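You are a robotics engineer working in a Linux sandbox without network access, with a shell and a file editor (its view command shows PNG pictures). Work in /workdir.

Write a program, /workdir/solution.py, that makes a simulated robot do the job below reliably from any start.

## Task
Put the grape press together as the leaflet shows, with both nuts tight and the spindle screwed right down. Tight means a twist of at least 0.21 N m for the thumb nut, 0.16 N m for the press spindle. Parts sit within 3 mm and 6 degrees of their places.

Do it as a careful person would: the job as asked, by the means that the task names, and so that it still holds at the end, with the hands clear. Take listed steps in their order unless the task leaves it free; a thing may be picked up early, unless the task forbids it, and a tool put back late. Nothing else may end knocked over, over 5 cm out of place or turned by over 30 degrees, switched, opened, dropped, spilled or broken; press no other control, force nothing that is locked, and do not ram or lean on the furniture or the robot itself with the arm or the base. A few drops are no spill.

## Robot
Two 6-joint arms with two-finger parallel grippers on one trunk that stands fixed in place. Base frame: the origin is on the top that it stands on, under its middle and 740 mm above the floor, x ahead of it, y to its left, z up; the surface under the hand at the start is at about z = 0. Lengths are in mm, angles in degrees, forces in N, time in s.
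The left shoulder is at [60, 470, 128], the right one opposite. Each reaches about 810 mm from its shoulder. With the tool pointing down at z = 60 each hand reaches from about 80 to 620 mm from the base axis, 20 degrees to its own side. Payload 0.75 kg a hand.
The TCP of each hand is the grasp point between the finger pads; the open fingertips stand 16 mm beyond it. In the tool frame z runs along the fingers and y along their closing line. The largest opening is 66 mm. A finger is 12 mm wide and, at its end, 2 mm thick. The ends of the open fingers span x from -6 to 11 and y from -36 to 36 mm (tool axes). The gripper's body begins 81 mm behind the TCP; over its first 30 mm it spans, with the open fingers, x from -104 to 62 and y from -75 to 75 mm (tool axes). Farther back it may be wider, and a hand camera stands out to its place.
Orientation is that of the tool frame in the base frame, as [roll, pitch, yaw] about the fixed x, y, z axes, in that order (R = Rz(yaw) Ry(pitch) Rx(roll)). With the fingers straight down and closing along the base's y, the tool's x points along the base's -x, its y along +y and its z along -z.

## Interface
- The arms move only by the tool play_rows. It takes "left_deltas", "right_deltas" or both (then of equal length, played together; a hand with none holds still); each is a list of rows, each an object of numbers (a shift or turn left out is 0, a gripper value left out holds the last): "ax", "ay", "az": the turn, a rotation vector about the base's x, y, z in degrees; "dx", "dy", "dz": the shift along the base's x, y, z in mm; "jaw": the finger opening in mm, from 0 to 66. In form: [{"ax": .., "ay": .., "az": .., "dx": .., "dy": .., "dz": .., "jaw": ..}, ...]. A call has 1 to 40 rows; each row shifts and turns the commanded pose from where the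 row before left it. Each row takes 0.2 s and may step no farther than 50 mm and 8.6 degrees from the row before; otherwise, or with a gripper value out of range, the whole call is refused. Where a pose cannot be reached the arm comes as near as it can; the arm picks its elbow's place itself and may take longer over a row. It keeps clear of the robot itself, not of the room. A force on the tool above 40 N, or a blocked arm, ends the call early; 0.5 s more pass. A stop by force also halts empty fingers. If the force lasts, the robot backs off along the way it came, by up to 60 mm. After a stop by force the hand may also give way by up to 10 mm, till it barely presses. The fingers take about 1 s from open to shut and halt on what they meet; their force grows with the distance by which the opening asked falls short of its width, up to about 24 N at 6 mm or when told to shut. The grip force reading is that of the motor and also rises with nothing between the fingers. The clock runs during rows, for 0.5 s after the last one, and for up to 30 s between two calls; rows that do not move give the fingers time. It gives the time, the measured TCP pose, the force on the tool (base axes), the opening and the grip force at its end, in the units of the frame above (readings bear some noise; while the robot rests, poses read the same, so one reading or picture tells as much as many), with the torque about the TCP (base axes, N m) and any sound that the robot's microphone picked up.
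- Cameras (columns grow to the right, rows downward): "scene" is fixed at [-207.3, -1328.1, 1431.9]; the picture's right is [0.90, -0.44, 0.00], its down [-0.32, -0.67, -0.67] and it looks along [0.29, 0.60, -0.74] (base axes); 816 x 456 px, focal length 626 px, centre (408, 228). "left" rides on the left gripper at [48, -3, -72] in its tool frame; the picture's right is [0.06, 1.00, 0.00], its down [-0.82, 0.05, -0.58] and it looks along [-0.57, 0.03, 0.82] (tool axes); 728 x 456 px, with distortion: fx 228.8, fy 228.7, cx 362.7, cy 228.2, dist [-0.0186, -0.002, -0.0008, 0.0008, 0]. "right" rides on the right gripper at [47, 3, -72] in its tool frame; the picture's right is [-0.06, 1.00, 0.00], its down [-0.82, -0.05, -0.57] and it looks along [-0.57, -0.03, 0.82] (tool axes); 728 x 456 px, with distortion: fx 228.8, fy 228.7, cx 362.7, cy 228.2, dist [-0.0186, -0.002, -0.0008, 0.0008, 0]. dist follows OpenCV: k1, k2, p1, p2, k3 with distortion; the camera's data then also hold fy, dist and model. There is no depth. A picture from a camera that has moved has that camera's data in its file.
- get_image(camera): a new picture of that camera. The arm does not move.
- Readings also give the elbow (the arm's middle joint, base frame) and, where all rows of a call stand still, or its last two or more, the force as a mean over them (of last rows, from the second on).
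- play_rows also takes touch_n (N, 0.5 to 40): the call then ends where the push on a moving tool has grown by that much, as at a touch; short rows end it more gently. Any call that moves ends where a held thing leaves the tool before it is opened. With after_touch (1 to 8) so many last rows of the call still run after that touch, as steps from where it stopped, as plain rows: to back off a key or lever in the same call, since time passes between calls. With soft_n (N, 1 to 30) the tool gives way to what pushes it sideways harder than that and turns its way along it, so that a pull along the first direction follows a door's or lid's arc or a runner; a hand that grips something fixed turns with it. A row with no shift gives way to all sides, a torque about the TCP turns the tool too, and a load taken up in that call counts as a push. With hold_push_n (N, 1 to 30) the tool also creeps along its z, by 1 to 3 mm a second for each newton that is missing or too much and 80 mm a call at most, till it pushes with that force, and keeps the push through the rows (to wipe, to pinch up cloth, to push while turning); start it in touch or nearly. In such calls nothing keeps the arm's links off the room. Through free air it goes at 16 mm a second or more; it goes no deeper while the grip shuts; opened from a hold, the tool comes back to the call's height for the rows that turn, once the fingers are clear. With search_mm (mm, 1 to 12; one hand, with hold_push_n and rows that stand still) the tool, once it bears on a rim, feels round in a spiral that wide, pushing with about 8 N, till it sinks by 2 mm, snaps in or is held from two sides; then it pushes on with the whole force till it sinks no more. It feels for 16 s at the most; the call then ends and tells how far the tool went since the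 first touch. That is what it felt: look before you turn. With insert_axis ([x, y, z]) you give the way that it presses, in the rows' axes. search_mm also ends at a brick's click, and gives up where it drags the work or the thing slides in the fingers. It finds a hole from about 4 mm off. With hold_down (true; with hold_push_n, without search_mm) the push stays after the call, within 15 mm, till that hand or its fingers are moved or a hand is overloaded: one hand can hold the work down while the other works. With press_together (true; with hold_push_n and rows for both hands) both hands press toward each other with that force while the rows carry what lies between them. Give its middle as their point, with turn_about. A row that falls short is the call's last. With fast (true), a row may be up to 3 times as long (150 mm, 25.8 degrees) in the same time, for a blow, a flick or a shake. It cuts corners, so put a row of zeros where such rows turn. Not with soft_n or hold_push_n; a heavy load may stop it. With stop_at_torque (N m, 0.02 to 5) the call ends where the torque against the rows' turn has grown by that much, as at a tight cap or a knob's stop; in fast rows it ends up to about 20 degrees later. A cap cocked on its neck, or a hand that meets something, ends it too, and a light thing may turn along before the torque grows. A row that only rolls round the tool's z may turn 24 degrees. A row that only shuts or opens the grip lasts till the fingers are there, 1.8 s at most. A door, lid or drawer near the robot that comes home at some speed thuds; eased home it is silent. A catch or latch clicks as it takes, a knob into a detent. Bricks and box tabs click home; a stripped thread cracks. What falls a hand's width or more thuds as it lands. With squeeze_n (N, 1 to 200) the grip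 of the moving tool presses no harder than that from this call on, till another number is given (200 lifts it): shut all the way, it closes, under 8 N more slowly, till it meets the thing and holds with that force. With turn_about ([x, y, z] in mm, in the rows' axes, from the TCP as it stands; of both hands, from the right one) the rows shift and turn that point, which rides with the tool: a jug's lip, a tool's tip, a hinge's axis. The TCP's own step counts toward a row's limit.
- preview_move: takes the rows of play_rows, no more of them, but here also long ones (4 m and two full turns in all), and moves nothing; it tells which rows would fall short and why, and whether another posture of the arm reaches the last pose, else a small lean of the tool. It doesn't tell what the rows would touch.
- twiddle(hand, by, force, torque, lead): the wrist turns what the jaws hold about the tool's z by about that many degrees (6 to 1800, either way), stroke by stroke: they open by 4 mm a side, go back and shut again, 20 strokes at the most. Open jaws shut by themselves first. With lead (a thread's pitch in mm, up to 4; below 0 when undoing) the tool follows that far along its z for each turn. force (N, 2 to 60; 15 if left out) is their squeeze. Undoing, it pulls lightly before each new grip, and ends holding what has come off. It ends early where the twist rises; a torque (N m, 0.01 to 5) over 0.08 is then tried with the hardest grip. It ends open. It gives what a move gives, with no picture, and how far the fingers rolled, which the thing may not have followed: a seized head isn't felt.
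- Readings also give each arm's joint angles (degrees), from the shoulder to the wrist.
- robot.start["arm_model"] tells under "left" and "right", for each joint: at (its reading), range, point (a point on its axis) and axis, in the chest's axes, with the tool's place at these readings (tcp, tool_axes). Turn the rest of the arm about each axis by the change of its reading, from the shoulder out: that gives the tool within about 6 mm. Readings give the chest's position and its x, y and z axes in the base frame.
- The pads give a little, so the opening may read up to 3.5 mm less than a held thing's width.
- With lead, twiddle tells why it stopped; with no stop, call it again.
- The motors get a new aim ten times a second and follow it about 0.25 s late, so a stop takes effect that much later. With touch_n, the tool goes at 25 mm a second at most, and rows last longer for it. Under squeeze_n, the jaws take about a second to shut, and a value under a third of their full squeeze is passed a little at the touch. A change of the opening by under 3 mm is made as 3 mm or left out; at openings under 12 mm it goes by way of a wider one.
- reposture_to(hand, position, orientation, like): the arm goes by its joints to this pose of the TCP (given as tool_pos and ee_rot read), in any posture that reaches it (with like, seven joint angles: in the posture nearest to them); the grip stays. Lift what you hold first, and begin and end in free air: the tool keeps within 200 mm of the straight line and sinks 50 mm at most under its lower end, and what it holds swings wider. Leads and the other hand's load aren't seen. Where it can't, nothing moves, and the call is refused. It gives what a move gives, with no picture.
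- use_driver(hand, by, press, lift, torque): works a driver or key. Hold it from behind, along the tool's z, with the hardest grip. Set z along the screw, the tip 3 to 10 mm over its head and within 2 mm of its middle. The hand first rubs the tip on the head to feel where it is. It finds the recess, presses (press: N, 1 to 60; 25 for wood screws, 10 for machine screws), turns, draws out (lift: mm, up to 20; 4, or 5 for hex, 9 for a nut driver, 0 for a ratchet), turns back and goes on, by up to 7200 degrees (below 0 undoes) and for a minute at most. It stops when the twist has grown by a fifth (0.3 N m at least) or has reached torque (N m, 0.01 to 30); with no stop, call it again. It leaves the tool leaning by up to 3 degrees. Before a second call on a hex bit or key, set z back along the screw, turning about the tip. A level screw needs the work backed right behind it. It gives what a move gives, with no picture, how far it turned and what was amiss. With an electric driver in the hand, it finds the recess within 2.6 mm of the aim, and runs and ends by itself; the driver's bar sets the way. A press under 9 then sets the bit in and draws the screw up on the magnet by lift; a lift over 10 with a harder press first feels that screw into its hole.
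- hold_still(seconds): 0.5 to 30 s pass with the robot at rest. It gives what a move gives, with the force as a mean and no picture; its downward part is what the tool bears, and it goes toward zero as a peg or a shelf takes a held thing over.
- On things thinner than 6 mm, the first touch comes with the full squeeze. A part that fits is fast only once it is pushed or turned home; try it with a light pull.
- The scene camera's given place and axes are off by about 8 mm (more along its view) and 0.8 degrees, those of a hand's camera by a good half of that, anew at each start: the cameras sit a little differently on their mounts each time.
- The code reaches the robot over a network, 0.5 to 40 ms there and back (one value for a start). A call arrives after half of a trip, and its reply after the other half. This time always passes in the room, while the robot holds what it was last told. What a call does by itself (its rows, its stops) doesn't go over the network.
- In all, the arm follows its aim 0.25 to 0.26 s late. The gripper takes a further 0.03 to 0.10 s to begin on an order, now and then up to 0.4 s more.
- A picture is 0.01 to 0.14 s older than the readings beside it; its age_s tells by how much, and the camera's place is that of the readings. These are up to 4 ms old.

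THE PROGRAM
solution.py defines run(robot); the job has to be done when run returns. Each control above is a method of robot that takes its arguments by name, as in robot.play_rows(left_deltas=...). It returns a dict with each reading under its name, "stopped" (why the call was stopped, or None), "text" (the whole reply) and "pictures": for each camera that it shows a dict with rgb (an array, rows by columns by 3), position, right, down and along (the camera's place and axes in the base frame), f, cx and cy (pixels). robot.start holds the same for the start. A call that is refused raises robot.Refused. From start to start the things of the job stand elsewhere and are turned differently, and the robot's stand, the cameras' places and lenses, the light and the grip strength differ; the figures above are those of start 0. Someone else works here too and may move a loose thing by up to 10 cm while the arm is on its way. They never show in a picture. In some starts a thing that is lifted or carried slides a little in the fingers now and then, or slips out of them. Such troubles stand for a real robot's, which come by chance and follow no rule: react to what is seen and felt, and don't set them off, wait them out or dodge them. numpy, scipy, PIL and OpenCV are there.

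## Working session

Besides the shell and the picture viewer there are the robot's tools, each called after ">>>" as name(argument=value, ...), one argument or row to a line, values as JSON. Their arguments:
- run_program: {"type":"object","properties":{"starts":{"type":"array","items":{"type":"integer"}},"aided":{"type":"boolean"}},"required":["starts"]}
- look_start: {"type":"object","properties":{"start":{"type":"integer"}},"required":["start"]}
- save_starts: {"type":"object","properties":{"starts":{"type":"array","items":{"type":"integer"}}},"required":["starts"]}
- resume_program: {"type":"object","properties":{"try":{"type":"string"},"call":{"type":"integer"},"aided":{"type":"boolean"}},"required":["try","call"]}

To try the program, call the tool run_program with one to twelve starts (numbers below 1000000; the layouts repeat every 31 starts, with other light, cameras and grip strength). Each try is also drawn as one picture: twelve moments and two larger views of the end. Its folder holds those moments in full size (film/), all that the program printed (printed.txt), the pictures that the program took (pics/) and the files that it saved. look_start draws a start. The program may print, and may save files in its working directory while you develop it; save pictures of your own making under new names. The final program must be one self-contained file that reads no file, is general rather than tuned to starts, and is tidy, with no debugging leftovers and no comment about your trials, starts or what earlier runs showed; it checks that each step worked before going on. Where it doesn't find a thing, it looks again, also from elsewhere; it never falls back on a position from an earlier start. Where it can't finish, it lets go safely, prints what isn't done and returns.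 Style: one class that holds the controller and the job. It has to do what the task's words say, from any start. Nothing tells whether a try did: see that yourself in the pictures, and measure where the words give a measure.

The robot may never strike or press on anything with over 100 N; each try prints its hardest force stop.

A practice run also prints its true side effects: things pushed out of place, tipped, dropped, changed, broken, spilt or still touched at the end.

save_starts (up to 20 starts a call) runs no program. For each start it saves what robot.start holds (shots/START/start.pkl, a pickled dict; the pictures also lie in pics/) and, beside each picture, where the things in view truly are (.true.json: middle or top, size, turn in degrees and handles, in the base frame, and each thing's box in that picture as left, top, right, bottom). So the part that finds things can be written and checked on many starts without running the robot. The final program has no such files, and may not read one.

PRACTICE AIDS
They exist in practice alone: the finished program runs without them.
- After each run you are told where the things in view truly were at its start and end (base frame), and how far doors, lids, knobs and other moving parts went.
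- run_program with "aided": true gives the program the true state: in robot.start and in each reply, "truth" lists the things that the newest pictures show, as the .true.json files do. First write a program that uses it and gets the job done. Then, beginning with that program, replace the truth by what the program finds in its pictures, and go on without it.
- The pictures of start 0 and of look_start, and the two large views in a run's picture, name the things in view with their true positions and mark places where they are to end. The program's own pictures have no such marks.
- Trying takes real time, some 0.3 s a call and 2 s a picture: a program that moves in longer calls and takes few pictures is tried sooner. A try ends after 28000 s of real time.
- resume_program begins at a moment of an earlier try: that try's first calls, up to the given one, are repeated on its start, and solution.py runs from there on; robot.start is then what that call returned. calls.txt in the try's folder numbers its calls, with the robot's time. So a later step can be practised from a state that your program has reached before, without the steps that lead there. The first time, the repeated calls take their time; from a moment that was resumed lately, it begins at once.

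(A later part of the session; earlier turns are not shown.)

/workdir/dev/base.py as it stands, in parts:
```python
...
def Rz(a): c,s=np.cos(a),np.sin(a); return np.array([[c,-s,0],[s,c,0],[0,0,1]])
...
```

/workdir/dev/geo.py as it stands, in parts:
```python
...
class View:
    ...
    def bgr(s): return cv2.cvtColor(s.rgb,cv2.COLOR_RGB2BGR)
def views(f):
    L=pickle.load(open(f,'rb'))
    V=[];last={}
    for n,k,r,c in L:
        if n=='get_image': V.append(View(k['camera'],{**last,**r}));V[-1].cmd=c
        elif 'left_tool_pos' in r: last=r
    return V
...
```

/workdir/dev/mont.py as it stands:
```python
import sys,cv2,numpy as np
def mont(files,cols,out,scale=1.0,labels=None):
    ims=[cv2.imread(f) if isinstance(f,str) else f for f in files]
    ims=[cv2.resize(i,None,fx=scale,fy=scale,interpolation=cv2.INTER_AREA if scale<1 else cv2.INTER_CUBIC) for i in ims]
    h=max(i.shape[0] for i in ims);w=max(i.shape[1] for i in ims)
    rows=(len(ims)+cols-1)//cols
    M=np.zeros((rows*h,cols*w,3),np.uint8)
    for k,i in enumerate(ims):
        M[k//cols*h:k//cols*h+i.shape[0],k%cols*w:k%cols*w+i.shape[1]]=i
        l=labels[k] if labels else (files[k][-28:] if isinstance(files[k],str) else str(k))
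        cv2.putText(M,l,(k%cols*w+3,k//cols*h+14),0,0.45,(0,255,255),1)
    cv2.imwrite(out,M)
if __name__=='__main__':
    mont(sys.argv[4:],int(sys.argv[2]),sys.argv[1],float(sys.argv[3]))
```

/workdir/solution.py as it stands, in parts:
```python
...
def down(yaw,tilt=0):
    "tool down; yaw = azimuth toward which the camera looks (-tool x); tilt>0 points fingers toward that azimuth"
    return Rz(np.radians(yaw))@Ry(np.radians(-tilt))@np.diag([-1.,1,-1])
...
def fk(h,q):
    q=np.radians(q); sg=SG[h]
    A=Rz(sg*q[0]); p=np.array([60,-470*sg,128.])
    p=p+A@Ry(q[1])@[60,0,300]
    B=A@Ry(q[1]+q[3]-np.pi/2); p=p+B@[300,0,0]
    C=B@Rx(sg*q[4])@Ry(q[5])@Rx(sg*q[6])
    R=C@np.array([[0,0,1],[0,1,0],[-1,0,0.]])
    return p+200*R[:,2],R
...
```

View /workdir/tmp/a.png

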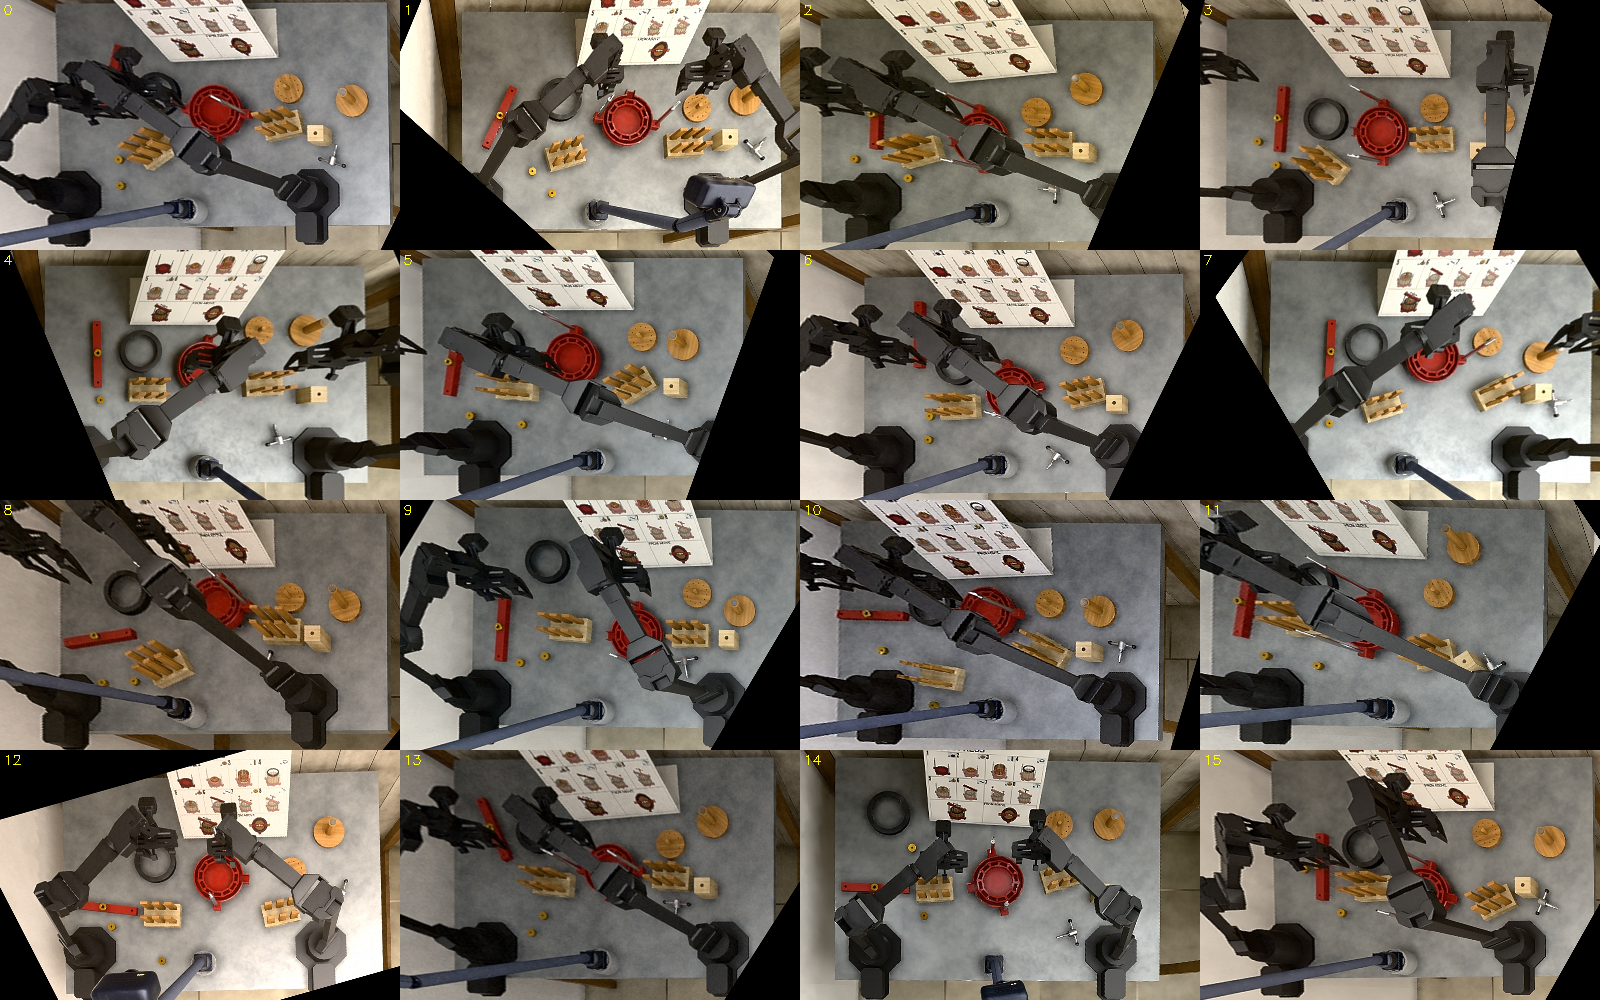

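```bash
cd /workdir/dev; cat > t.py <<'E'
from geo import *
import json
for s in range(16):
    st=pickle.load(open(f'../shots/{s}/start.pkl','rb'))
    print(s,st['left_tool_pos'],st['left_ee_rot'],st['right_tool_pos'],st['right_ee_rot'])
print(st.keys());print(open('../shots/3/pics/000_scene.true.json').read()[:700])
V=views('../runs/007_start0/log.pkl')
mont([V[i].bgr() for i in(0,2,3,4)],2,'../tmp/a.png')
E
python t.py; ls ../shots/3/pics; cat ../runs/008_start13/calls.txt | head -5
```

```text
0 [289.2, 23.3, 231.3] [179.3, -0.4, 179.9] [300.4, -188.9, 280.4] [-179.6, -0.3, -180.0]
1 [343.2, 88.7, 233.0] [179.5, -0.5, 179.9] [348.2, -232.3, 254.4] [-179.5, -0.5, -179.9]
2 [307.6, 174.9, 233.9] [179.5, -0.5, 179.9] [279.3, -79.0, 263.7] [-179.3, -0.3, 180.0]
3 [422.7, 362.2, 234.3] [179.7, -0.5, -180.0] [396.0, -470.4, 204.4] [-179.9, -0.6, 179.9]
4 [320.0, 151.4, 233.1] [179.4, -0.5, 179.9] [327.4, -135.4, 276.6] [-179.4, -0.5, -179.9]
5 [312.7, 279.0, 322.8] [179.7, -0.3, -180.0] [288.9, -25.8, 232.1] [-179.3, -0.4, -180.0]
6 [332.1, 123.5, 233.3] [179.4, -0.4, 179.9] [312.8, -167.5, 287.8] [-179.6, -0.3, -180.0]
7 [347.5, 70.3, 232.4] [179.4, -0.4, 180.0] [312.3, -278.9, 335.8] [-179.7, -0.3, 180.0]
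8 [286.3, 47.9, 275.4] [179.3, -0.4, 179.8] [341.8, -241.3, 269.1] [-179.7, -0.2, -180.0]
9 [345.7, 80.4, 259.5] [179.3, -0.5, 180.0] [348.4, -312.7, 285.5] [-179.8, -0.4, -179.9]
10 [373.5, 238.8, 234.5] [179.6, -0.5, 179.9] [347.7, -66.3, 232.3] [-179.3, -0.5, 180.0]
11 [312.3, 325.5, 302.1] [179.7, -0.4, 179.9] [288.1, -29.9, 231.7] [-179.2, -0.4, -179.9]
12 [343.3, 89.0, 232.0] [179.3, -0.5, 179.9] [318.9, -154.3, 234.3] [-179.5, -0.4, -179.9]
13 [319.1, 154.6, 280.0] [179.4, -0.4, 179.9] [324.3, -142.6, 269.3] [-179.4, -0.4, 179.9]
14 [307.6, 175.6, 234.9] [179.8, -0.4, 179.9] [334.0, -118.4, 269.2] [-179.4, -0.4, -179.9]
15 [290.5, 2.3, 231.8] [179.2, -0.3, 179.9] [367.6, -326.8, 235.1] [-179.6, -0.4, 179.7]
dict_keys(['stopped', 'text', 'time', 'left_tool_pos', 'left_ee_rot', 'left_force', 'left_ft_torque', 'left_finger_gap', 'left_finger_force', 'left_joint angles', 'left_elbow', 'right_tool_pos', 'right_ee_rot', 'right_force', 'right_ft_torque', 'right_finger_gap', 'right_finger_force', 'right_joint angles', 'right_elbow', 'chest position', 'chest axes', 'pictures', 'arm_model'])
{"time_s": 0.0, "things": [{"name": "grape press pan", "centre": [308.0, 81.0, 94.0], "size": [262.0, 222.0, 188.0], "yaw": 179.0, "tilt": 0, "foot_top_z": [0.0, 188.0], "box": [385, 147, 502, 244]}, {"name": "drain board", "centre": [410.0, -125.0, 17.0], "size": [113.0, 113.0, 34.0], "yaw": -83.0, "tilt": 0, "foot_top_z": [0.0, 34.0], "box": [487, 248, 541, 297]}, {"name": "oak stave", "centre": [185.0, 352.0, 51.0], "size": [28.0, 12.0, 90.0], "yaw": -127.0, "tilt": 0, "foot_top_z": [6.0, 96.0], "box": [359, 105, 371, 134]}, {"name": "oak stave", "centre": [157.0, 316.0, 51.0], "size": [28.0, 12.0, 90.0], "yaw": -127.0, "tilt": 0, "foot_top_z": [6.0, 96.0], "box": [351, 117, 363, 146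]}, {
000_left.json
000_left.png
000_left.true.json
000_right.json
000_right.png
000_right.true.json
000_scene.json
000_scene.png
000_scene.true.json
1 2.2 s play_rows
2 4.5 s play_rows
3 7.0 s play_rows
4 7.0 s get_image
5 9.2 s play_rows
```

View /workdir/tmp/a.png

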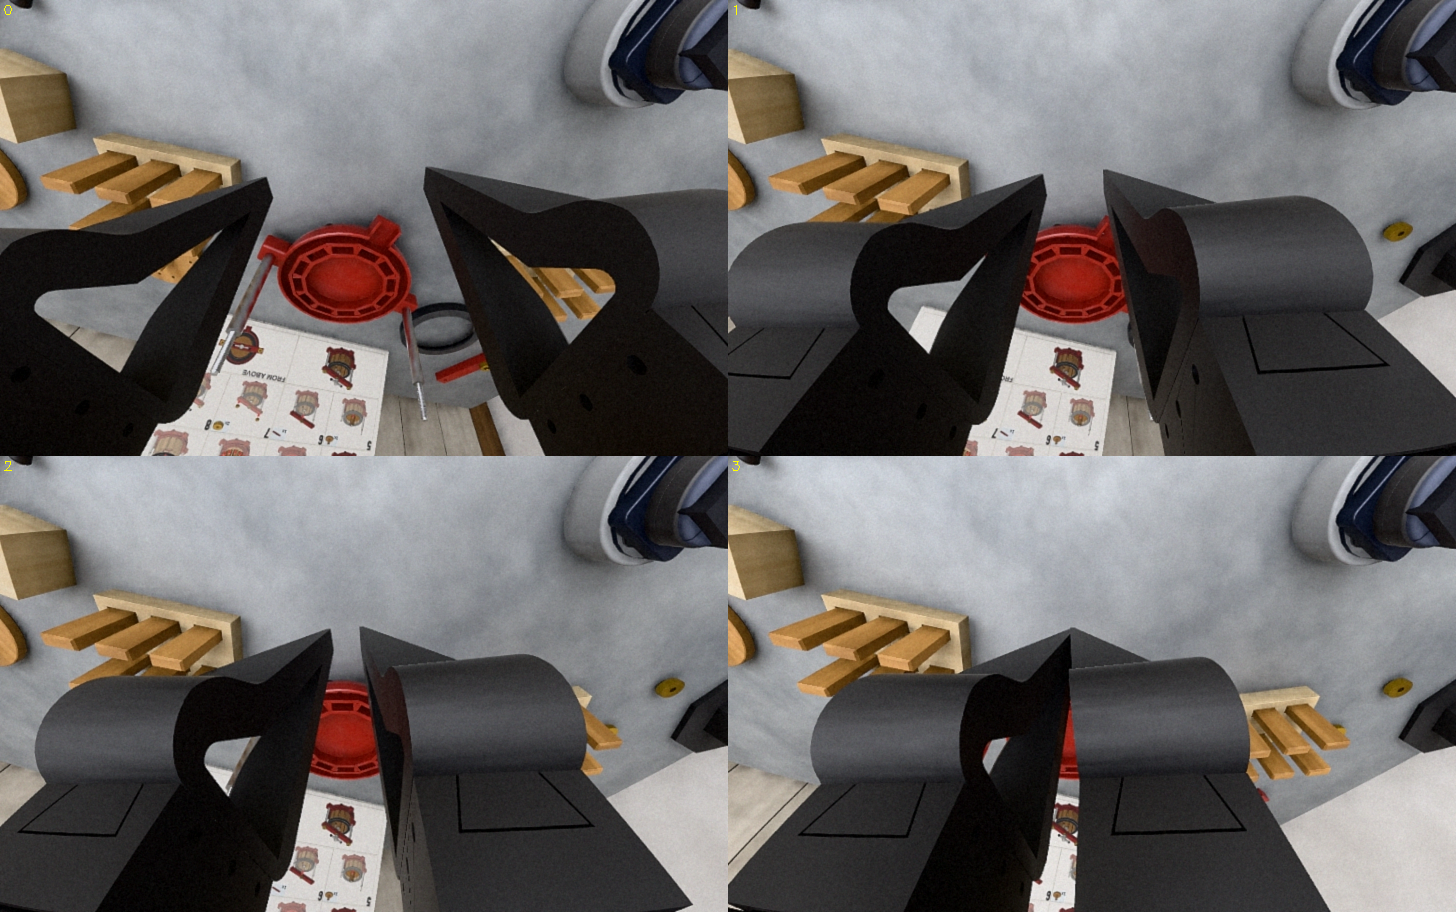

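```bash
cd /workdir/dev; cat > t.py <<'E'
import json,numpy as np
from base import Rz
def R2(a): return Rz(np.radians(a))[:2,:2]
S=np.array([[60,470],[60,-470.]])
a=np.radians(np.arange(0,360,10));out=np.vstack([101*np.c_[np.cos(a),np.sin(a)],[[131,16],[131,-16],[-131,16],[-131,-16],[18,-121],[-18,-121],[116,16],[116,-16],[-116,16],[-116,-16]]])
for s in range(16):
    th={}
    for c in('scene','left','right'):
        for t in json.load(open(f'../shots/{s}/pics/000_{c}.true.json'))['things']: th[(t['name'],)+tuple(t['centre'])]=t
    th=list(th.values());pan=[t for t in th if 'pan' in t['name']][0];yaw=pan['yaw'];c0=np.array(pan['centre'][:2])+R2(yaw)@[0,10]
    st=[t for t in th if 'stave' in t['name']];racks=[]
    for sg in(1,-1):
        g=[t for t in st if (t['centre'][1]-c0[1])*sg>0];P=np.array([t['centre'][:2] for t in g])@R2(g[0]['yaw'])
        racks.append((R2(g[0]['yaw'])@((P.min(0)+P.max(0))/2),g[0]['yaw']))
    def free(c,y):
        P=out@R2(y).T+c;d=[np.linalg.norm(P,axis=1).min()-50]
        for rc,ry in racks: d.append(np.linalg.norm(np.maximum(abs((P-rc)@R2(ry))-[70,43],0),axis=1).min())
        return min(d)
    def marg(c,y):
        d=np.linalg.norm(S-c,axis=1);p=[np.linalg.norm(S-(c+R2(y)@[k*116,0]),axis=1).min() for k in(1,-1)]
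        return min(490-d.min(),615-d.max(),505-max(p))
    res=[]
    for dys in([0],[-25,0,25]):
      C=sorted([(-min(marg(np.array([x,y]),yaw+dy),10)+np.hypot(x-c0[0],y-c0[1])/100,x,y,dy) for x in range(150,440,5) for y in range(-150,150,5) for dy in dys])
      f0=min(free(c0,yaw),10)-.1
      for m,x,y,dy in C:
        c=np.array([x,y])
        if all(free(c0+(c-c0)*t,yaw+dy*t)>f0 for t in np.linspace(1,0,12)): res.append((x,y,dy,round(marg(c,yaw+dy)),round(np.linalg.norm(c-c0))));break
    print(s,c0.round(),yaw,round(marg(c0,yaw)),round(free(c0,yaw)),[(r[0].round().tolist(),r[1]) for r in racks],res)
E
python t.py
```

```text
0 [ 380. -118.] -95.0 -67 40 [([240.0, 128.0], -55.0), ([329.0, -365.0], -78.0)] [(310, -65, 0, 11, 88), (325, -70, 25, 10, 73)]
1 [ 364. -124.] 82.0 -57 41 [([231.0, 119.0], -75.0), ([272.0, -360.0], -87.0)] [(305, -65, 0, 10, 83), (310, -80, 25, 11, 69)]
2 [288.  31.] -175.0 -44 57 [([242.0, 276.0], -75.0), ([272.0, -241.0], -90.0)] [(240, 65, 0, 12, 59), (280, 45, 25, 11, 16)]
3 [308.  71.] 179.0 -36 31 [([178.0, 299.0], -127.0), ([281.0, -133.0], -86.0)] [(260, 95, 0, 13, 54), (305, 75, 25, 11, 5)]
4 [391.   4.] -11.0 -129 51 [([305.0, 220.0], -90.0), ([330.0, -239.0], -87.0)] [(245, -55, 0, 11, 157), (300, -55, -25, 11, 108)]
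5 [400.  91.] 175.0 -94 77 [([289.0, 328.0], -93.0), ([300.0, -149.0], -59.0)] [(260, 100, 0, 11, 140), (300, 85, 25, 10, 100)]
6 [287. -53.] 12.0 -52 56 [([234.0, 172.0], -87.0), ([282.0, -339.0], -77.0)] [(245, -100, 0, 11, 63), (270, -70, -25, 11, 24)]
7 [ 423. -108.] 87.0 -87 89 [([229.0, 81.0], -73.0), ([291.0, -366.0], -61.0)] [(310, -85, 0, -3, 115), (205, -120, -25, 7, 218)]
8 [ 424. -126.] 88.0 -84 55 [([180.0, 79.0], -65.0), ([328.0, -370.0], -92.0)] [(315, -65, 0, 11, 125), (325, -70, 25, 10, 114)]
9 [ 299. -155.] -179.0 -54 34 [([325.0, 120.0], -94.0), ([305.0, -360.0], -90.0)] [(260, -100, 0, 11, 68), (275, -95, -25, 10, 65)]
10 [384.  39.] -90.0 -49 83 [([134.0, 239.0], -99.0), ([240.0, -192.0], -119.0)] [(315, 65, 0, 11, 74), (325, 70, -25, 10, 67)]
11 [331.  77.] 172.0 -57 57 [([334.0, 326.0], -90.0), ([219.0, -162.0], -76.0)] [(250, 100, 0, 13, 84), (295, 85, 25, 12, 36)]
12 [341. -66.] -5.0 -54 91 [([199.0, 168.0], -93.0), ([196.0, -310.0], -79.0)] [(275, -95, 0, 10, 72), (320, -75, -25, 11, 23)]
13 [357. -37.] -91.0 -35 34 [([311.0, 204.0], -95.0), ([331.0, -272.0], -93.0)] [(300, -55, 0, 11, 60), (315, -65, 25, 11, 50)]
14 [324. -14.] -168.0 -90 57 [([296.0, 235.0], -87.0), ([348.0, -261.0], -73.0)] [(235, 45, 0, 11, 107), (290, 50, 25, 11, 72)]
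15 [ 266. -112.] -10.0 -2 42 [([295.0, 102.0], -88.0), ([234.0, -384.0], -66.0)] [(260, -100, 0, 11, 13), (260, -100, -25, 11, 13)]
```

```bash
mkdir -p /workdir/src && cd /workdir/src
cat > a_geo.py <<'E'
"""Puts the grape press together with two arms, guided by the hand cameras.

Lengths are in mm and angles in degrees. A pose is a 4x4 matrix, in the base frame unless said otherwise.
"""
from itertools import product
from types import SimpleNamespace as Record

import cv2
import numpy as np
from scipy.optimize import least_squares
from scipy.spatial.transform import Rotation


# ---------------------------------------------------------------- poses

def frame(place=(0, 0, 0), turn=(0, 0, 0)):
    pose = np.eye(4)
    pose[:3, :3] = cv2.Rodrigues(np.radians(np.array(turn, float)))[0]
    pose[:3, 3] = place
    return pose


def shift(x=0.0, y=0.0, z=0.0):
    return frame((x, y, z))


def about(axis, angle):
    """The turn about the x, y or z axis (0, 1, 2); an array of angles gives an array of poses."""
    pose = np.zeros(np.shape(angle) + (4, 4)) + np.eye(4)
    i, j = (axis + 1) % 3, (axis + 2) % 3
    pose[..., i, i] = pose[..., j, j] = np.cos(np.radians(angle))
    pose[..., j, i] = np.sin(np.radians(angle))
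    pose[..., i, j] = -pose[..., j, i]
    return pose


def pointing(yaw, lean=0.0):
    """A tool that points down, its camera facing yaw and its fingers swung toward there by lean."""
    return about(2, yaw) @ about(1, 180 - lean)


def inverse(pose):
    return np.linalg.inv(pose)


def carry(pose, points):
    return np.asarray(points, float) @ np.swapaxes(pose[..., :3, :3], -1, -2) + (
        pose[..., None, :3, 3] if np.ndim(points) > 1 else pose[..., :3, 3])


def twist(pose):
    """A pose as its shift and its rotation vector."""
    return np.r_[pose[:3, 3], np.degrees(Rotation.from_matrix(pose[:3, :3]).as_rotvec())]


def heading(vector):
    return np.degrees(np.arctan2(vector[1], vector[0]))


def tilt(pose):
    return np.degrees(np.arccos(np.clip(pose[2, 2], -1, 1)))


def wrapped(angle, period=360):
    return (angle + period / 2) % period - period / 2


def length(vectors):
    return np.linalg.norm(vectors, axis=-1)


def apart(a, b):
    """The level distance between two poses."""
    return length(a[:2, 3] - b[:2, 3])


# ---------------------------------------------------------------- the arm
# Joints: waist, shoulder, elbow, forearm roll, wrist pitch, wrist roll.

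SHOULDER = {"left": shift(60, 470, 128), "right": shift(60, -470, 128)}
UPPER_ARM, FOREARM, HAND = shift(60, 0, 300), shift(300), shift(200) @ about(1, 90)
JOINT_LOW = np.array([-165, -95, 24, -165, 15, -170])
JOINT_HIGH = np.array([165, 66, 168, 165, 122, 170])
JOINT_MIDDLE = np.array([0, 10, 70, 0, 90, 0])
FRICTION_BAND = np.array([0.25, 1.0, 0.5, 0.3, 0.3, 0.3])   # how far a moving joint trails its aim
SMALLEST_TURN = np.array([0.04, 0.1, 0.06, 0.25, 0.3, 0.25])
# A calibration holds six joint offsets, six joint gains, the shoulder's shift and the camera's twist.
CALIBRATION_SPREAD = np.r_[1.5, 1.5, 1.5, 4, 2, 4, [0.006] * 6, 1.5, 1.5, 1.5, 4, 4, 4, 0.5, 0.5, 0.5]


def links(side, joints):
    """The poses of the elbow, the wrist and the tool."""
    q = np.moveaxis(np.asarray(joints, float), -1, 0)
    elbow = SHOULDER[side] @ about(2, q[0]) @ about(1, q[1]) @ UPPER_ARM @ about(1, q[2] - 90)
    wrist = elbow @ about(0, q[3]) @ FOREARM @ about(1, q[4])
    return elbow, wrist, wrist @ about(0, q[5]) @ HAND


def solve(side, tool):
    """The joint angles of a tool pose; beyond reach they are those of the stretched arm."""
    wrist = inverse(SHOULDER[side]) @ tool @ inverse(HAND)
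    x, y, z = wrist[:3, 3]
    out, upper, fore = np.hypot(x, y), length(UPPER_ARM[:3, 3]), FOREARM[0, 3]
    span = np.hypot(out, z)
    rise = np.arctan2(z, out) + np.arccos(np.clip((upper ** 2 + span ** 2 - fore ** 2) / (2 * upper * span), -1, 1))
    shoulder = heading(UPPER_ARM[[0, 2], 3]) - np.degrees(rise)
    pitch = -heading((out - upper * np.cos(rise), z - upper * np.sin(rise)))
    m = (about(2, heading((x, y))) @ about(1, pitch)).T @ wrist
    return np.array([heading((x, y)), shoulder, pitch - shoulder + 90, heading((-m[2, 0], m[1, 0])),
                     np.degrees(np.arccos(np.clip(m[0, 0], -1, 1))), heading((m[0, 2], m[0, 1]))])


def joint_room(joints):
    return np.minimum(joints - JOINT_LOW, JOINT_HIGH - joints).min(-1)


def joint_errors(joints, calibration):
    return calibration[:6] + calibration[6:12] * (joints - JOINT_MIDDLE)


def true_links(side, joints, calibration):
    return [shift(*calibration[12:15]) @ pose for pose in links(side, joints + joint_errors(joints, calibration))]


def row_between(before, after):
    turn = twist(after @ inverse(before))[3:]
    return dict(zip(("dx", "dy", "dz", "ax", "ay", "az"), np.r_[after[:3, 3] - before[:3, 3], turn].tolist()))
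E
cat > x_survey.py <<'E'
import pickle, time
class Rec:
    def __init__(s,r): s.r=r; s.start=r.start; s.Refused=r.Refused; s.log=[('start',{},r.start)]
    def __getattr__(s,n):
        def f(**k):
            o=getattr(s.r,n)(**k); s.log.append((n,k,o)); return o
        return f
class P:
    def __init__(s,robot):
        s.robot=robot; s.arms={h:Record(side=h,bias=np.zeros(6),way=np.zeros(6),cal=np.zeros(21)) for h in SHOULDER}; s.sense(robot.start); s.data=[]
        for a in s.arms.values(): a.aim=a.joints.copy()
    def sense(s,r):
        s.reply=r
        for a in s.arms.values():
            T=frame(r[a.side+'_tool_pos']);T[:3,:3]=Rotation.from_euler('xyz',r[a.side+'_ee_rot'],degrees=True).as_matrix()
            a.joints=solve(a.side,T)
    def drive(s,a,goal,step=35):
        q0=a.joints;T=links(a.side,np.linspace(q0,goal,11))[2]
        d=length(np.diff(T[:,:3,3],axis=0)).sum();w=sum(length(twist(inverse(T[i])@T[i+1])[3:]) for i in range(10))
        n=int(max(d/step,w/(step/5),1)+.99)
        t=np.linspace(0,1,n+1)[1:] if n<3 else np.r_[np.linspace(.5/n,1-.5/n,n),1-.12/n,1]
        held=q0.copy();rows=[];aim=a.aim.copy();moved=np.zeros(6,bool)
        for q in q0+t[:,None]*(goal-q0):
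            go=abs(q-held)>SMALLEST_TURN;moved|=go
            a.way[go]=np.sign(q-held)[go];held[go]=q[go]
            new=np.where(go,q+a.bias+a.way*FRICTION_BAND,aim)
            A,B=links(a.side,[aim,new])[2];r=row_between(A,B);v=np.array(list(r.values()))
            k=int(max(length(v[:3])/49,length(v[3:])/8.5))+1
            rows+=[{x:y/k for x,y in r.items()}]*k;aim=new
        a.aim=aim
        for i in range(0,len(rows),40):
            r=s.robot.play_rows(**{a.side+'_deltas':rows[i:i+40]});s.sense(r)
            if r['stopped']: print(r['stopped']);a.aim=a.joints.copy();return
        s.data.append((a.side,q0,goal,a.aim.copy(),a.joints.copy(),a.way.copy(),moved,a.bias.copy()))
        a.bias[moved]+=.7*(a.aim-a.joints-a.way*FRICTION_BAND-a.bias)[moved]
def sight(target,dist,R):
    return shift(*(np.array(target)-carry(R,np.array([48,0,-72])+dist*np.array([-.09,0,1]))))@R
def run(robot):
    R=Rec(robot);p=P(R)
    try:
        pan=[t for t in robot.start['truth'] if 'pan' in t['name']][0]['centre']
        sv={}
        for h,a in p.arms.items():
            sg=1 if h=='left' else -1
            sv[h]=[solve(h,T) for T in (shift(330,330*sg,330)@pointing(0,0),shift(450,330*sg,330)@pointing(0,22),shift(170,250*sg,330)@pointing(0,-8))]
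            q=a.joints+[0,-12,0,0,12,0];p.drive(a,q);p.drive(a,sv[h][0])
        for h,a in p.arms.items():
            for q in sv[h]: p.drive(a,q);R.get_image(camera=h)
            p.drive(a,solve(h,shift(300,SHOULDER[h][1,3],300)@pointing(0)))
        for h,a in p.arms.items():
            az=heading(np.array(pan[:2])-SHOULDER[h][:2,3])
            for roll,lean,side,dist in((0,15,0,340),(60,25,-40,330),(120,15,0,310),(0,35,0,380),(-60,25,40,330),(-120,15,0,310),(-20,5,0,290),(0,25,60,340),(20,25,-60,340)):
                for extra in range(0,40,4):
                    T=sight((pan[0],pan[1],38),dist+extra,pointing(az+side,lean+extra)@about(2,roll));q=solve(h,T)
                    if joint_room(q)>0 and T[2,3]>235: break
                else: continue
                p.drive(a,q);R.get_image(camera=h)
            T=shift(*(SHOULDER[h][:3,3]*[1,1,0]))@about(2,az)@shift(440,0,290)@pointing(0)
            rng=np.random.default_rng(1)
            for k in range(3):
                o=rng.normal(size=3)*[15,15,0]
                for dz in(0,-25,-35,-35,-35,-43): p.drive(a,solve(h,shift(*o)@shift(z=dz)@T))
            p.drive(a,solve(h,shift(300,SHOULDER[h][1,3],300)@pointing(0)))
    finally:
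        pickle.dump(R.log,open('log.pkl','wb'));pickle.dump(p.data,open('data.pkl','wb'))
E
cat a_geo.py x_survey.py > ../solution.py; cd ..; python - <<'E'
import solution as s, numpy as np, sys
sys.path.insert(0,'dev');import base
q=np.array([30,10,60,20,80,-40.]);T=s.links('right',q)[2];print(s.solve('right',T));p,R=base.fk('right',[30,10,0,60,20,80,-40]);print(abs(T[:3,3]-p).max(),abs(T[:3,:3]-R).max(),abs(s.pointing(30,20)[:3,:3]-base.down(30,20)).max())
for h,sg in(('left',1),('right',-1)):
  for T in (s.shift(330,330*sg,330)@s.pointing(0,0),s.shift(450,330*sg,330)@s.pointing(0,22),s.shift(170,250*sg,330)@s.pointing(0,-8),s.shift(300,470*sg,300)@s.pointing(0)): print(s.solve(h,T).round())
E
```

```text
[ 30.  10.  60.  20.  80. -40.]
5.684341886080802e-14 1.3877787807814457e-16 1.6653345369377348e-16
[-27.  -8.  79.   0. 109. -27.]
[-24.  -0.  74.   9.  87. -23.]
[-58. -16.  87.  -7. 113. -61.]
[  0. -21.  97.   0. 104.   0.]
[ 27.  -8.  79.  -0. 109.  27.]
[24. -0. 74. -9. 87. 23.]
[ 58. -16.  87.   7. 113.  61.]
[  0. -21.  97.   0. 104.   0.]
```

>>> run_program(
  starts=[1,4,7,9,11,12],
  aided=true,
)

```text
start 1: the program ran to its end; ended at 114 s after 88 calls; force stops 0; side effects: none; picture: runs/009_start1/film.png
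truly, at the start (base frame, mm): grape press pan middle [374.0, -125.0, 94.0], turned 82.0 degrees; drain board middle [425.0, -418.0, 17.0], turned 122.0 degrees; oak stave middle [193.0, 156.0, 51.0], turned -75.0 degrees; oak stave middle [205.0, 112.0, 51.0], turned -75.0 degrees; oak stave middle [217.0, 67.0, 51.0], turned -75.0 degrees; oak stave middle [245.0, 170.0, 51.0], turned -75.0 degrees; oak stave middle [257.0, 126.0, 51.0], turned -75.0 degrees; oak stave middle [269.0, 82.0, 51.0], turned -75.0 degrees; oak stave middle [243.0, -315.0, 51.0], turned -87.0 degrees; oak stave middle [245.0, -361.0, 51.0], turned -87.0 degrees; oak stave middle [248.0, -407.0, 51.0], turned -87.0 degrees; oak stave middle [297.0, -312.0, 51.0], turned -87.0 degrees; oak stave middle [299.0, -358.0, 51.0], turned -87.0 degrees; oak stave middle [302.0, -404.0, 51.0], turned -87.0 degrees; basket hoop middle [458.0, 133.0, 9.0], turned 9.0 degrees; pressing plate middle [458.0, -614.0, 43.0], turned -178.0 degrees
truly, at the end (base frame, mm): grape press pan middle [374.0, -125.0, 94.0], turned 82.0 degrees; drain board middle [425.0, -418.0, 17.0], turned 122.0 degrees; oak stave middle [193.0, 156.0, 51.0], turned -75.0 degrees; oak stave middle [205.0, 112.0, 51.0], turned -75.0 degrees; oak stave middle [217.0, 67.0, 51.0], turned -75.0 degrees; oak stave middle [245.0, 170.0, 51.0], turned -75.0 degrees; oak stave middle [257.0, 126.0, 51.0], turned -75.0 degrees; oak stave middle [269.0, 82.0, 51.0], turned -75.0 degrees; oak stave middle [243.0, -315.0, 51.0], turned -87.0 degrees; oak stave middle [245.0, -361.0, 51.0], turned -87.0 degrees; oak stave middle [248.0, -407.0, 51.0], turned -87.0 degrees; oak stave middle [297.0, -312.0, 51.0], turned -87.0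 degrees; oak stave middle [299.0, -358.0, 51.0], turned -87.0 degrees; oak stave middle [302.0, -404.0, 51.0], turned -87.0 degrees; basket hoop middle [458.0, 133.0, 9.0], turned 9.0 degrees; pressing plate middle [458.0, -614.0, 43.0], turned -178.0 degrees

start 4: the program ran to its end; ended at 113 s after 98 calls; force stops 1, the hardest at 40 N; side effects: none; picture: runs/009_start4/film.png
truly, at the start (base frame, mm): grape press pan middle [389.0, -6.0, 94.0], turned -11.0 degrees; drain board middle [549.0, -232.0, 17.0], turned -100.0 degrees; oak stave middle [278.0, 266.0, 51.0], turned -90.0 degrees; oak stave middle [278.0, 220.0, 51.0], turned -90.0 degrees; oak stave middle [278.0, 174.0, 51.0], turned -90.0 degrees; oak stave middle [332.0, 266.0, 51.0], turned -90.0 degrees; oak stave middle [332.0, 220.0, 51.0], turned -90.0 degrees; oak stave middle [332.0, 174.0, 51.0], turned -90.0 degrees; oak stave middle [301.0, -194.0, 51.0], turned -87.0 degrees; oak stave middle [303.0, -240.0, 51.0], turned -87.0 degrees; oak stave middle [306.0, -286.0, 51.0], turned -87.0 degrees; oak stave middle [355.0, -191.0, 51.0], turned -87.0 degrees; oak stave middle [357.0, -237.0, 51.0], turned -87.0 degrees; oak stave middle [360.0, -283.0, 51.0], turned -87.0 degrees; basket hoop middle [464.0, 243.0, 9.0], turned -81.0 degrees; pressing plate middle [549.0, -417.0, 43.0], turned -111.0 degrees
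truly, at the end (base frame, mm): grape press pan middle [389.0, -6.0, 94.0], turned -11.0 degrees; drain board middle [549.0, -232.0, 17.0], turned -100.0 degrees; oak stave middle [278.0, 266.0, 51.0], turned -90.0 degrees; oak stave middle [278.0, 220.0, 51.0], turned -90.0 degrees; oak stave middle [278.0, 174.0, 51.0], turned -90.0 degrees; oak stave middle [332.0, 266.0, 51.0], turned -90.0 degrees; oak stave middle [332.0, 220.0, 51.0], turned -90.0 degrees; oak stave middle [332.0, 174.0, 51.0], turned -90.0 degrees; oak stave middle [301.0, -194.0, 51.0], turned -87.0 degrees; oak stave middle [303.0, -240.0, 51.0], turned -87.0 degrees; oak stave middle [306.0, -286.0, 51.0], turned -87.0 degrees; oak stave middle [355.0, -191.0, 51.0], turned -87.0 degrees; oak stave middle [357.0, -237.0, 51.0], turned -87.0 degrees; basket hoop middle [464.0, 243.0, 9.0], turned -81.0 degrees; pressing plate middle [549.0, -417.0, 43.0], turned -111.0 degrees; press crossbar middle [451.0, 417.0, 14.0], turned 1.0 degrees
stopped in row 2 (right hand): the force on the tool passed its limit at 40 N (the readings are from after the stop) (hand on the other arm); the commanded pose is now the measured one

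start 7: the program ran to its end; ended at 116 s after 88 calls; force stops 0; side effects: none; picture: runs/009_start7/film.png
truly, at the start (base frame, mm): grape press pan middle [433.0, -109.0, 94.0], turned 87.0 degrees; drain board middle [496.0, -341.0, 17.0], turned 27.0 degrees; oak stave middle [189.0, 117.0, 51.0], turned -73.0 degrees; oak stave middle [203.0, 73.0, 51.0], turned -73.0 degrees; oak stave middle [217.0, 29.0, 51.0], turned -73.0 degrees; oak stave middle [241.0, 133.0, 51.0], turned -73.0 degrees; oak stave middle [254.0, 89.0, 51.0], turned -73.0 degrees; oak stave middle [268.0, 45.0, 51.0], turned -73.0 degrees; oak stave middle [245.0, -338.0, 51.0], turned -61.0 degrees; oak stave middle [267.0, -378.0, 51.0], turned -61.0 degrees; oak stave middle [289.0, -419.0, 51.0], turned -61.0 degrees; oak stave middle [293.0, -312.0, 51.0], turned -61.0 degrees; oak stave middle [315.0, -352.0, 51.0], turned -61.0 degrees; oak stave middle [337.0, -393.0, 51.0], turned -61.0 degrees; basket hoop middle [476.0, 143.0, 9.0], turned -176.0 degrees; pressing plate middle [438.0, -550.0, 43.0], turned 70.0 degrees
truly, at the end (base frame, mm): grape press pan middle [433.0, -109.0, 94.0], turned 87.0 degrees; drain board middle [496.0, -341.0, 17.0], turned 27.0 degrees; oak stave middle [189.0, 117.0, 51.0], turned -73.0 degrees; oak stave middle [203.0, 73.0, 51.0], turned -73.0 degrees; oak stave middle [217.0, 29.0, 51.0], turned -73.0 degrees; oak stave middle [241.0, 133.0, 51.0], turned -73.0 degrees; oak stave middle [254.0, 89.0, 51.0], turned -73.0 degrees; oak stave middle [268.0, 45.0, 51.0], turned -73.0 degrees; oak stave middle [245.0, -338.0, 51.0], turned -61.0 degrees; oak stave middle [267.0, -378.0, 51.0], turned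 -61.0 degrees; oak stave middle [289.0, -419.0, 51.0], turned -61.0 degrees; oak stave middle [293.0, -312.0, 51.0], turned -61.0 degrees; oak stave middle [315.0, -352.0, 51.0], turned -61.0 degrees; oak stave middle [337.0, -393.0, 51.0], turned -61.0 degrees; basket hoop middle [476.0, 143.0, 9.0], turned -176.0 degrees; pressing plate middle [438.0, -550.0, 43.0], turned 70.0 degrees

start 9: the program ran to its end; ended at 114 s after 88 calls; force stops 0; side effects: none; picture: runs/009_start9/film.png
truly, at the start (base frame, mm): grape press pan middle [299.0, -145.0, 94.0], turned -179.0 degrees; drain board middle [476.0, -379.0, 17.0], turned -99.0 degrees; oak stave middle [301.0, 168.0, 51.0], turned -94.0 degrees; oak stave middle [298.0, 122.0, 51.0], turned -94.0 degrees; oak stave middle [295.0, 76.0, 51.0], turned -94.0 degrees; oak stave middle [355.0, 164.0, 51.0], turned -94.0 degrees; oak stave middle [352.0, 119.0, 51.0], turned -94.0 degrees; oak stave middle [349.0, 73.0, 51.0], turned -94.0 degrees; oak stave middle [278.0, -314.0, 51.0], turned -90.0 degrees; oak stave middle [278.0, -360.0, 51.0], turned -90.0 degrees; oak stave middle [278.0, -406.0, 51.0], turned -90.0 degrees; oak stave middle [332.0, -314.0, 51.0], turned -90.0 degrees; oak stave middle [332.0, -360.0, 51.0], turned -90.0 degrees; oak stave middle [332.0, -406.0, 51.0], turned -90.0 degrees; basket hoop middle [596.0, 221.0, 9.0], turned -30.0 degrees; pressing plate middle [408.0, -549.0, 43.0], turned 175.0 degrees
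truly, at the end (base frame, mm): grape press pan middle [299.0, -145.0, 94.0], turned -179.0 degrees; drain board middle [476.0, -379.0, 17.0], turned -99.0 degrees; oak stave middle [301.0, 168.0, 51.0], turned -94.0 degrees; oak stave middle [298.0, 122.0, 51.0], turned -94.0 degrees; oak stave middle [295.0, 76.0, 51.0], turned -94.0 degrees; oak stave middle [355.0, 164.0, 51.0], turned -94.0 degrees; oak stave middle [352.0, 119.0, 51.0], turned -94.0 degrees; oak stave middle [349.0, 73.0, 51.0], turned -94.0 degrees; oak stave middle [278.0, -314.0, 51.0], turned -90.0 degrees; oak stave middle [278.0, -360.0, 51.0], turned -90.0 degrees; oak stave middle [278.0, -406.0, 51.0], turned -90.0 degrees; oak stave middle [332.0, -314.0, 51.0], turned -90.0 degrees; oak stave middle [332.0, -360.0, 51.0], turned -90.0 degrees; oak stave middle [332.0, -406.0, 51.0], turned -90.0 degrees; basket hoop middle [596.0, 221.0, 9.0], turned -30.0 degrees; pressing plate middle [408.0, -549.0, 43.0], turned 175.0 degrees

start 11: the program ran to its end; ended at 123 s after 92 calls; force stops 0; side effects: none; picture: runs/009_start11/film.png
truly, at the start (base frame, mm): grape press pan middle [332.0, 87.0, 94.0], turned 172.0 degrees; drain board middle [466.0, -165.0, 17.0], turned 31.0 degrees; oak stave middle [307.0, 372.0, 51.0], turned -90.0 degrees; oak stave middle [307.0, 326.0, 51.0], turned -90.0 degrees; oak stave middle [308.0, 280.0, 51.0], turned -90.0 degrees; oak stave middle [361.0, 373.0, 51.0], turned -90.0 degrees; oak stave middle [361.0, 327.0, 51.0], turned -90.0 degrees; oak stave middle [362.0, 281.0, 51.0], turned -90.0 degrees; oak stave middle [182.0, -124.0, 51.0], turned -76.0 degrees; oak stave middle [193.0, -169.0,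 51.0], turned -76.0 degrees; oak stave middle [204.0, -213.0, 51.0], turned -76.0 degrees; oak stave middle [234.0, -111.0, 51.0], turned -76.0 degrees; oak stave middle [245.0, -156.0, 51.0], turned -76.0 degrees; oak stave middle [256.0, -200.0, 51.0], turned -76.0 degrees; basket hoop middle [488.0, 322.0, 9.0], turned -175.0 degrees; pressing plate middle [648.0, -259.0, 43.0], turned 18.0 degrees
truly, at the end (base frame, mm): grape press pan middle [332.0, 87.0, 94.0], turned 172.0 degrees; drain board middle [466.0, -165.0, 17.0], turned 31.0 degrees; oak stave middle [307.0, 372.0, 51.0], turned -90.0 degrees; oak stave middle [307.0, 326.0, 51.0], turned -90.0 degrees; oak stave middle [308.0, 280.0, 51.0], turned -90.0 degrees; oak stave middle [361.0, 373.0, 51.0], turned -90.0 degrees; oak stave middle [361.0, 327.0, 51.0], turned -90.0 degrees; oak stave middle [362.0, 281.0, 51.0], turned -90.0 degrees; oak stave middle [182.0, -124.0, 51.0], turned -76.0 degrees; oak stave middle [193.0, -169.0, 51.0], turned -76.0 degrees; oak stave middle [204.0, -213.0, 51.0], turned -76.0 degrees; oak stave middle [234.0, -111.0, 51.0], turned -76.0 degrees; oak stave middle [245.0, -156.0, 51.0], turned -76.0 degrees; oak stave middle [256.0, -200.0, 51.0], turned -76.0 degrees; basket hoop middle [488.0, 322.0, 9.0], turned -175.0 degrees; pressing plate middle [648.0, -259.0, 43.0], turned 18.0 degrees

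start 12: the program ran to its end; ended at 110 s after 92 calls; force stops 0; side effects: none; picture: runs/009_start12/film.png
truly, at the start (base frame, mm): grape press pan middle [340.0, -76.0, 94.0], turned -5.0 degrees; drain board middle [364.0, -360.0, 17.0], turned 109.0 degrees; oak stave middle [174.0, 215.0, 51.0], turned -93.0 degrees; oak stave middle [172.0, 169.0, 51.0], turned -93.0 degrees; oak stave middle [170.0, 123.0, 51.0], turned -93.0 degrees; oak stave middle [228.0, 213.0, 51.0], turned -93.0 degrees; oak stave middle [226.0, 167.0, 51.0], turned -93.0 degrees; oak stave middle [224.0, 121.0, 51.0], turned -93.0 degrees; oak stave middle [161.0, -269.0, 51.0], turned -79.0 degrees; oak stave middle [169.0, -315.0, 51.0], turned -79.0 degrees; oak stave middle [178.0, -360.0, 51.0], turned -79.0 degrees; oak stave middle [214.0, -259.0, 51.0], turned -79.0 degrees; oak stave middle [223.0, -305.0, 51.0], turned -79.0 degrees; oak stave middle [231.0, -350.0, 51.0], turned -79.0 degrees; basket hoop middle [420.0, 195.0, 9.0], turned -102.0 degrees; pressing plate middle [520.0, -512.0, 43.0], turned 85.0 degrees
truly, at the end (base frame, mm): grape press pan middle [340.0, -76.0, 94.0], turned -5.0 degrees; drain board middle [364.0, -360.0, 17.0], turned 109.0 degrees; oak stave middle [174.0, 215.0, 51.0], turned -93.0 degrees; oak stave middle [172.0, 169.0, 51.0], turned -93.0 degrees; oak stave middle [170.0, 123.0, 51.0], turned -93.0 degrees; oak stave middle [228.0, 213.0, 51.0], turned -93.0 degrees; oak stave middle [226.0, 167.0, 51.0], turned -93.0 degrees; oak stave middle [224.0, 121.0, 51.0], turned -93.0 degrees; oak stave middle [161.0, -269.0, 51.0], turned -79.0 degrees; oak stave middle [169.0, -315.0, 51.0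], turned -79.0 degrees; oak stave middle [178.0, -360.0, 51.0], turned -79.0 degrees; oak stave middle [214.0, -259.0, 51.0], turned -79.0 degrees; oak stave middle [223.0, -305.0, 51.0], turned -79.0 degrees; oak stave middle [231.0, -350.0, 51.0], turned -79.0 degrees; basket hoop middle [420.0, 195.0, 9.0], turned -102.0 degrees; pressing plate middle [520.0, -512.0, 43.0], turned 85.0 degrees
```

```bash
ls /workdir/runs
```

```text
002_start1
003_start0
004_start0
005_start0
006_start31
007_start0
008_start13
009_start1
009_start11
009_start12
009_start4
009_start7
009_start9
```

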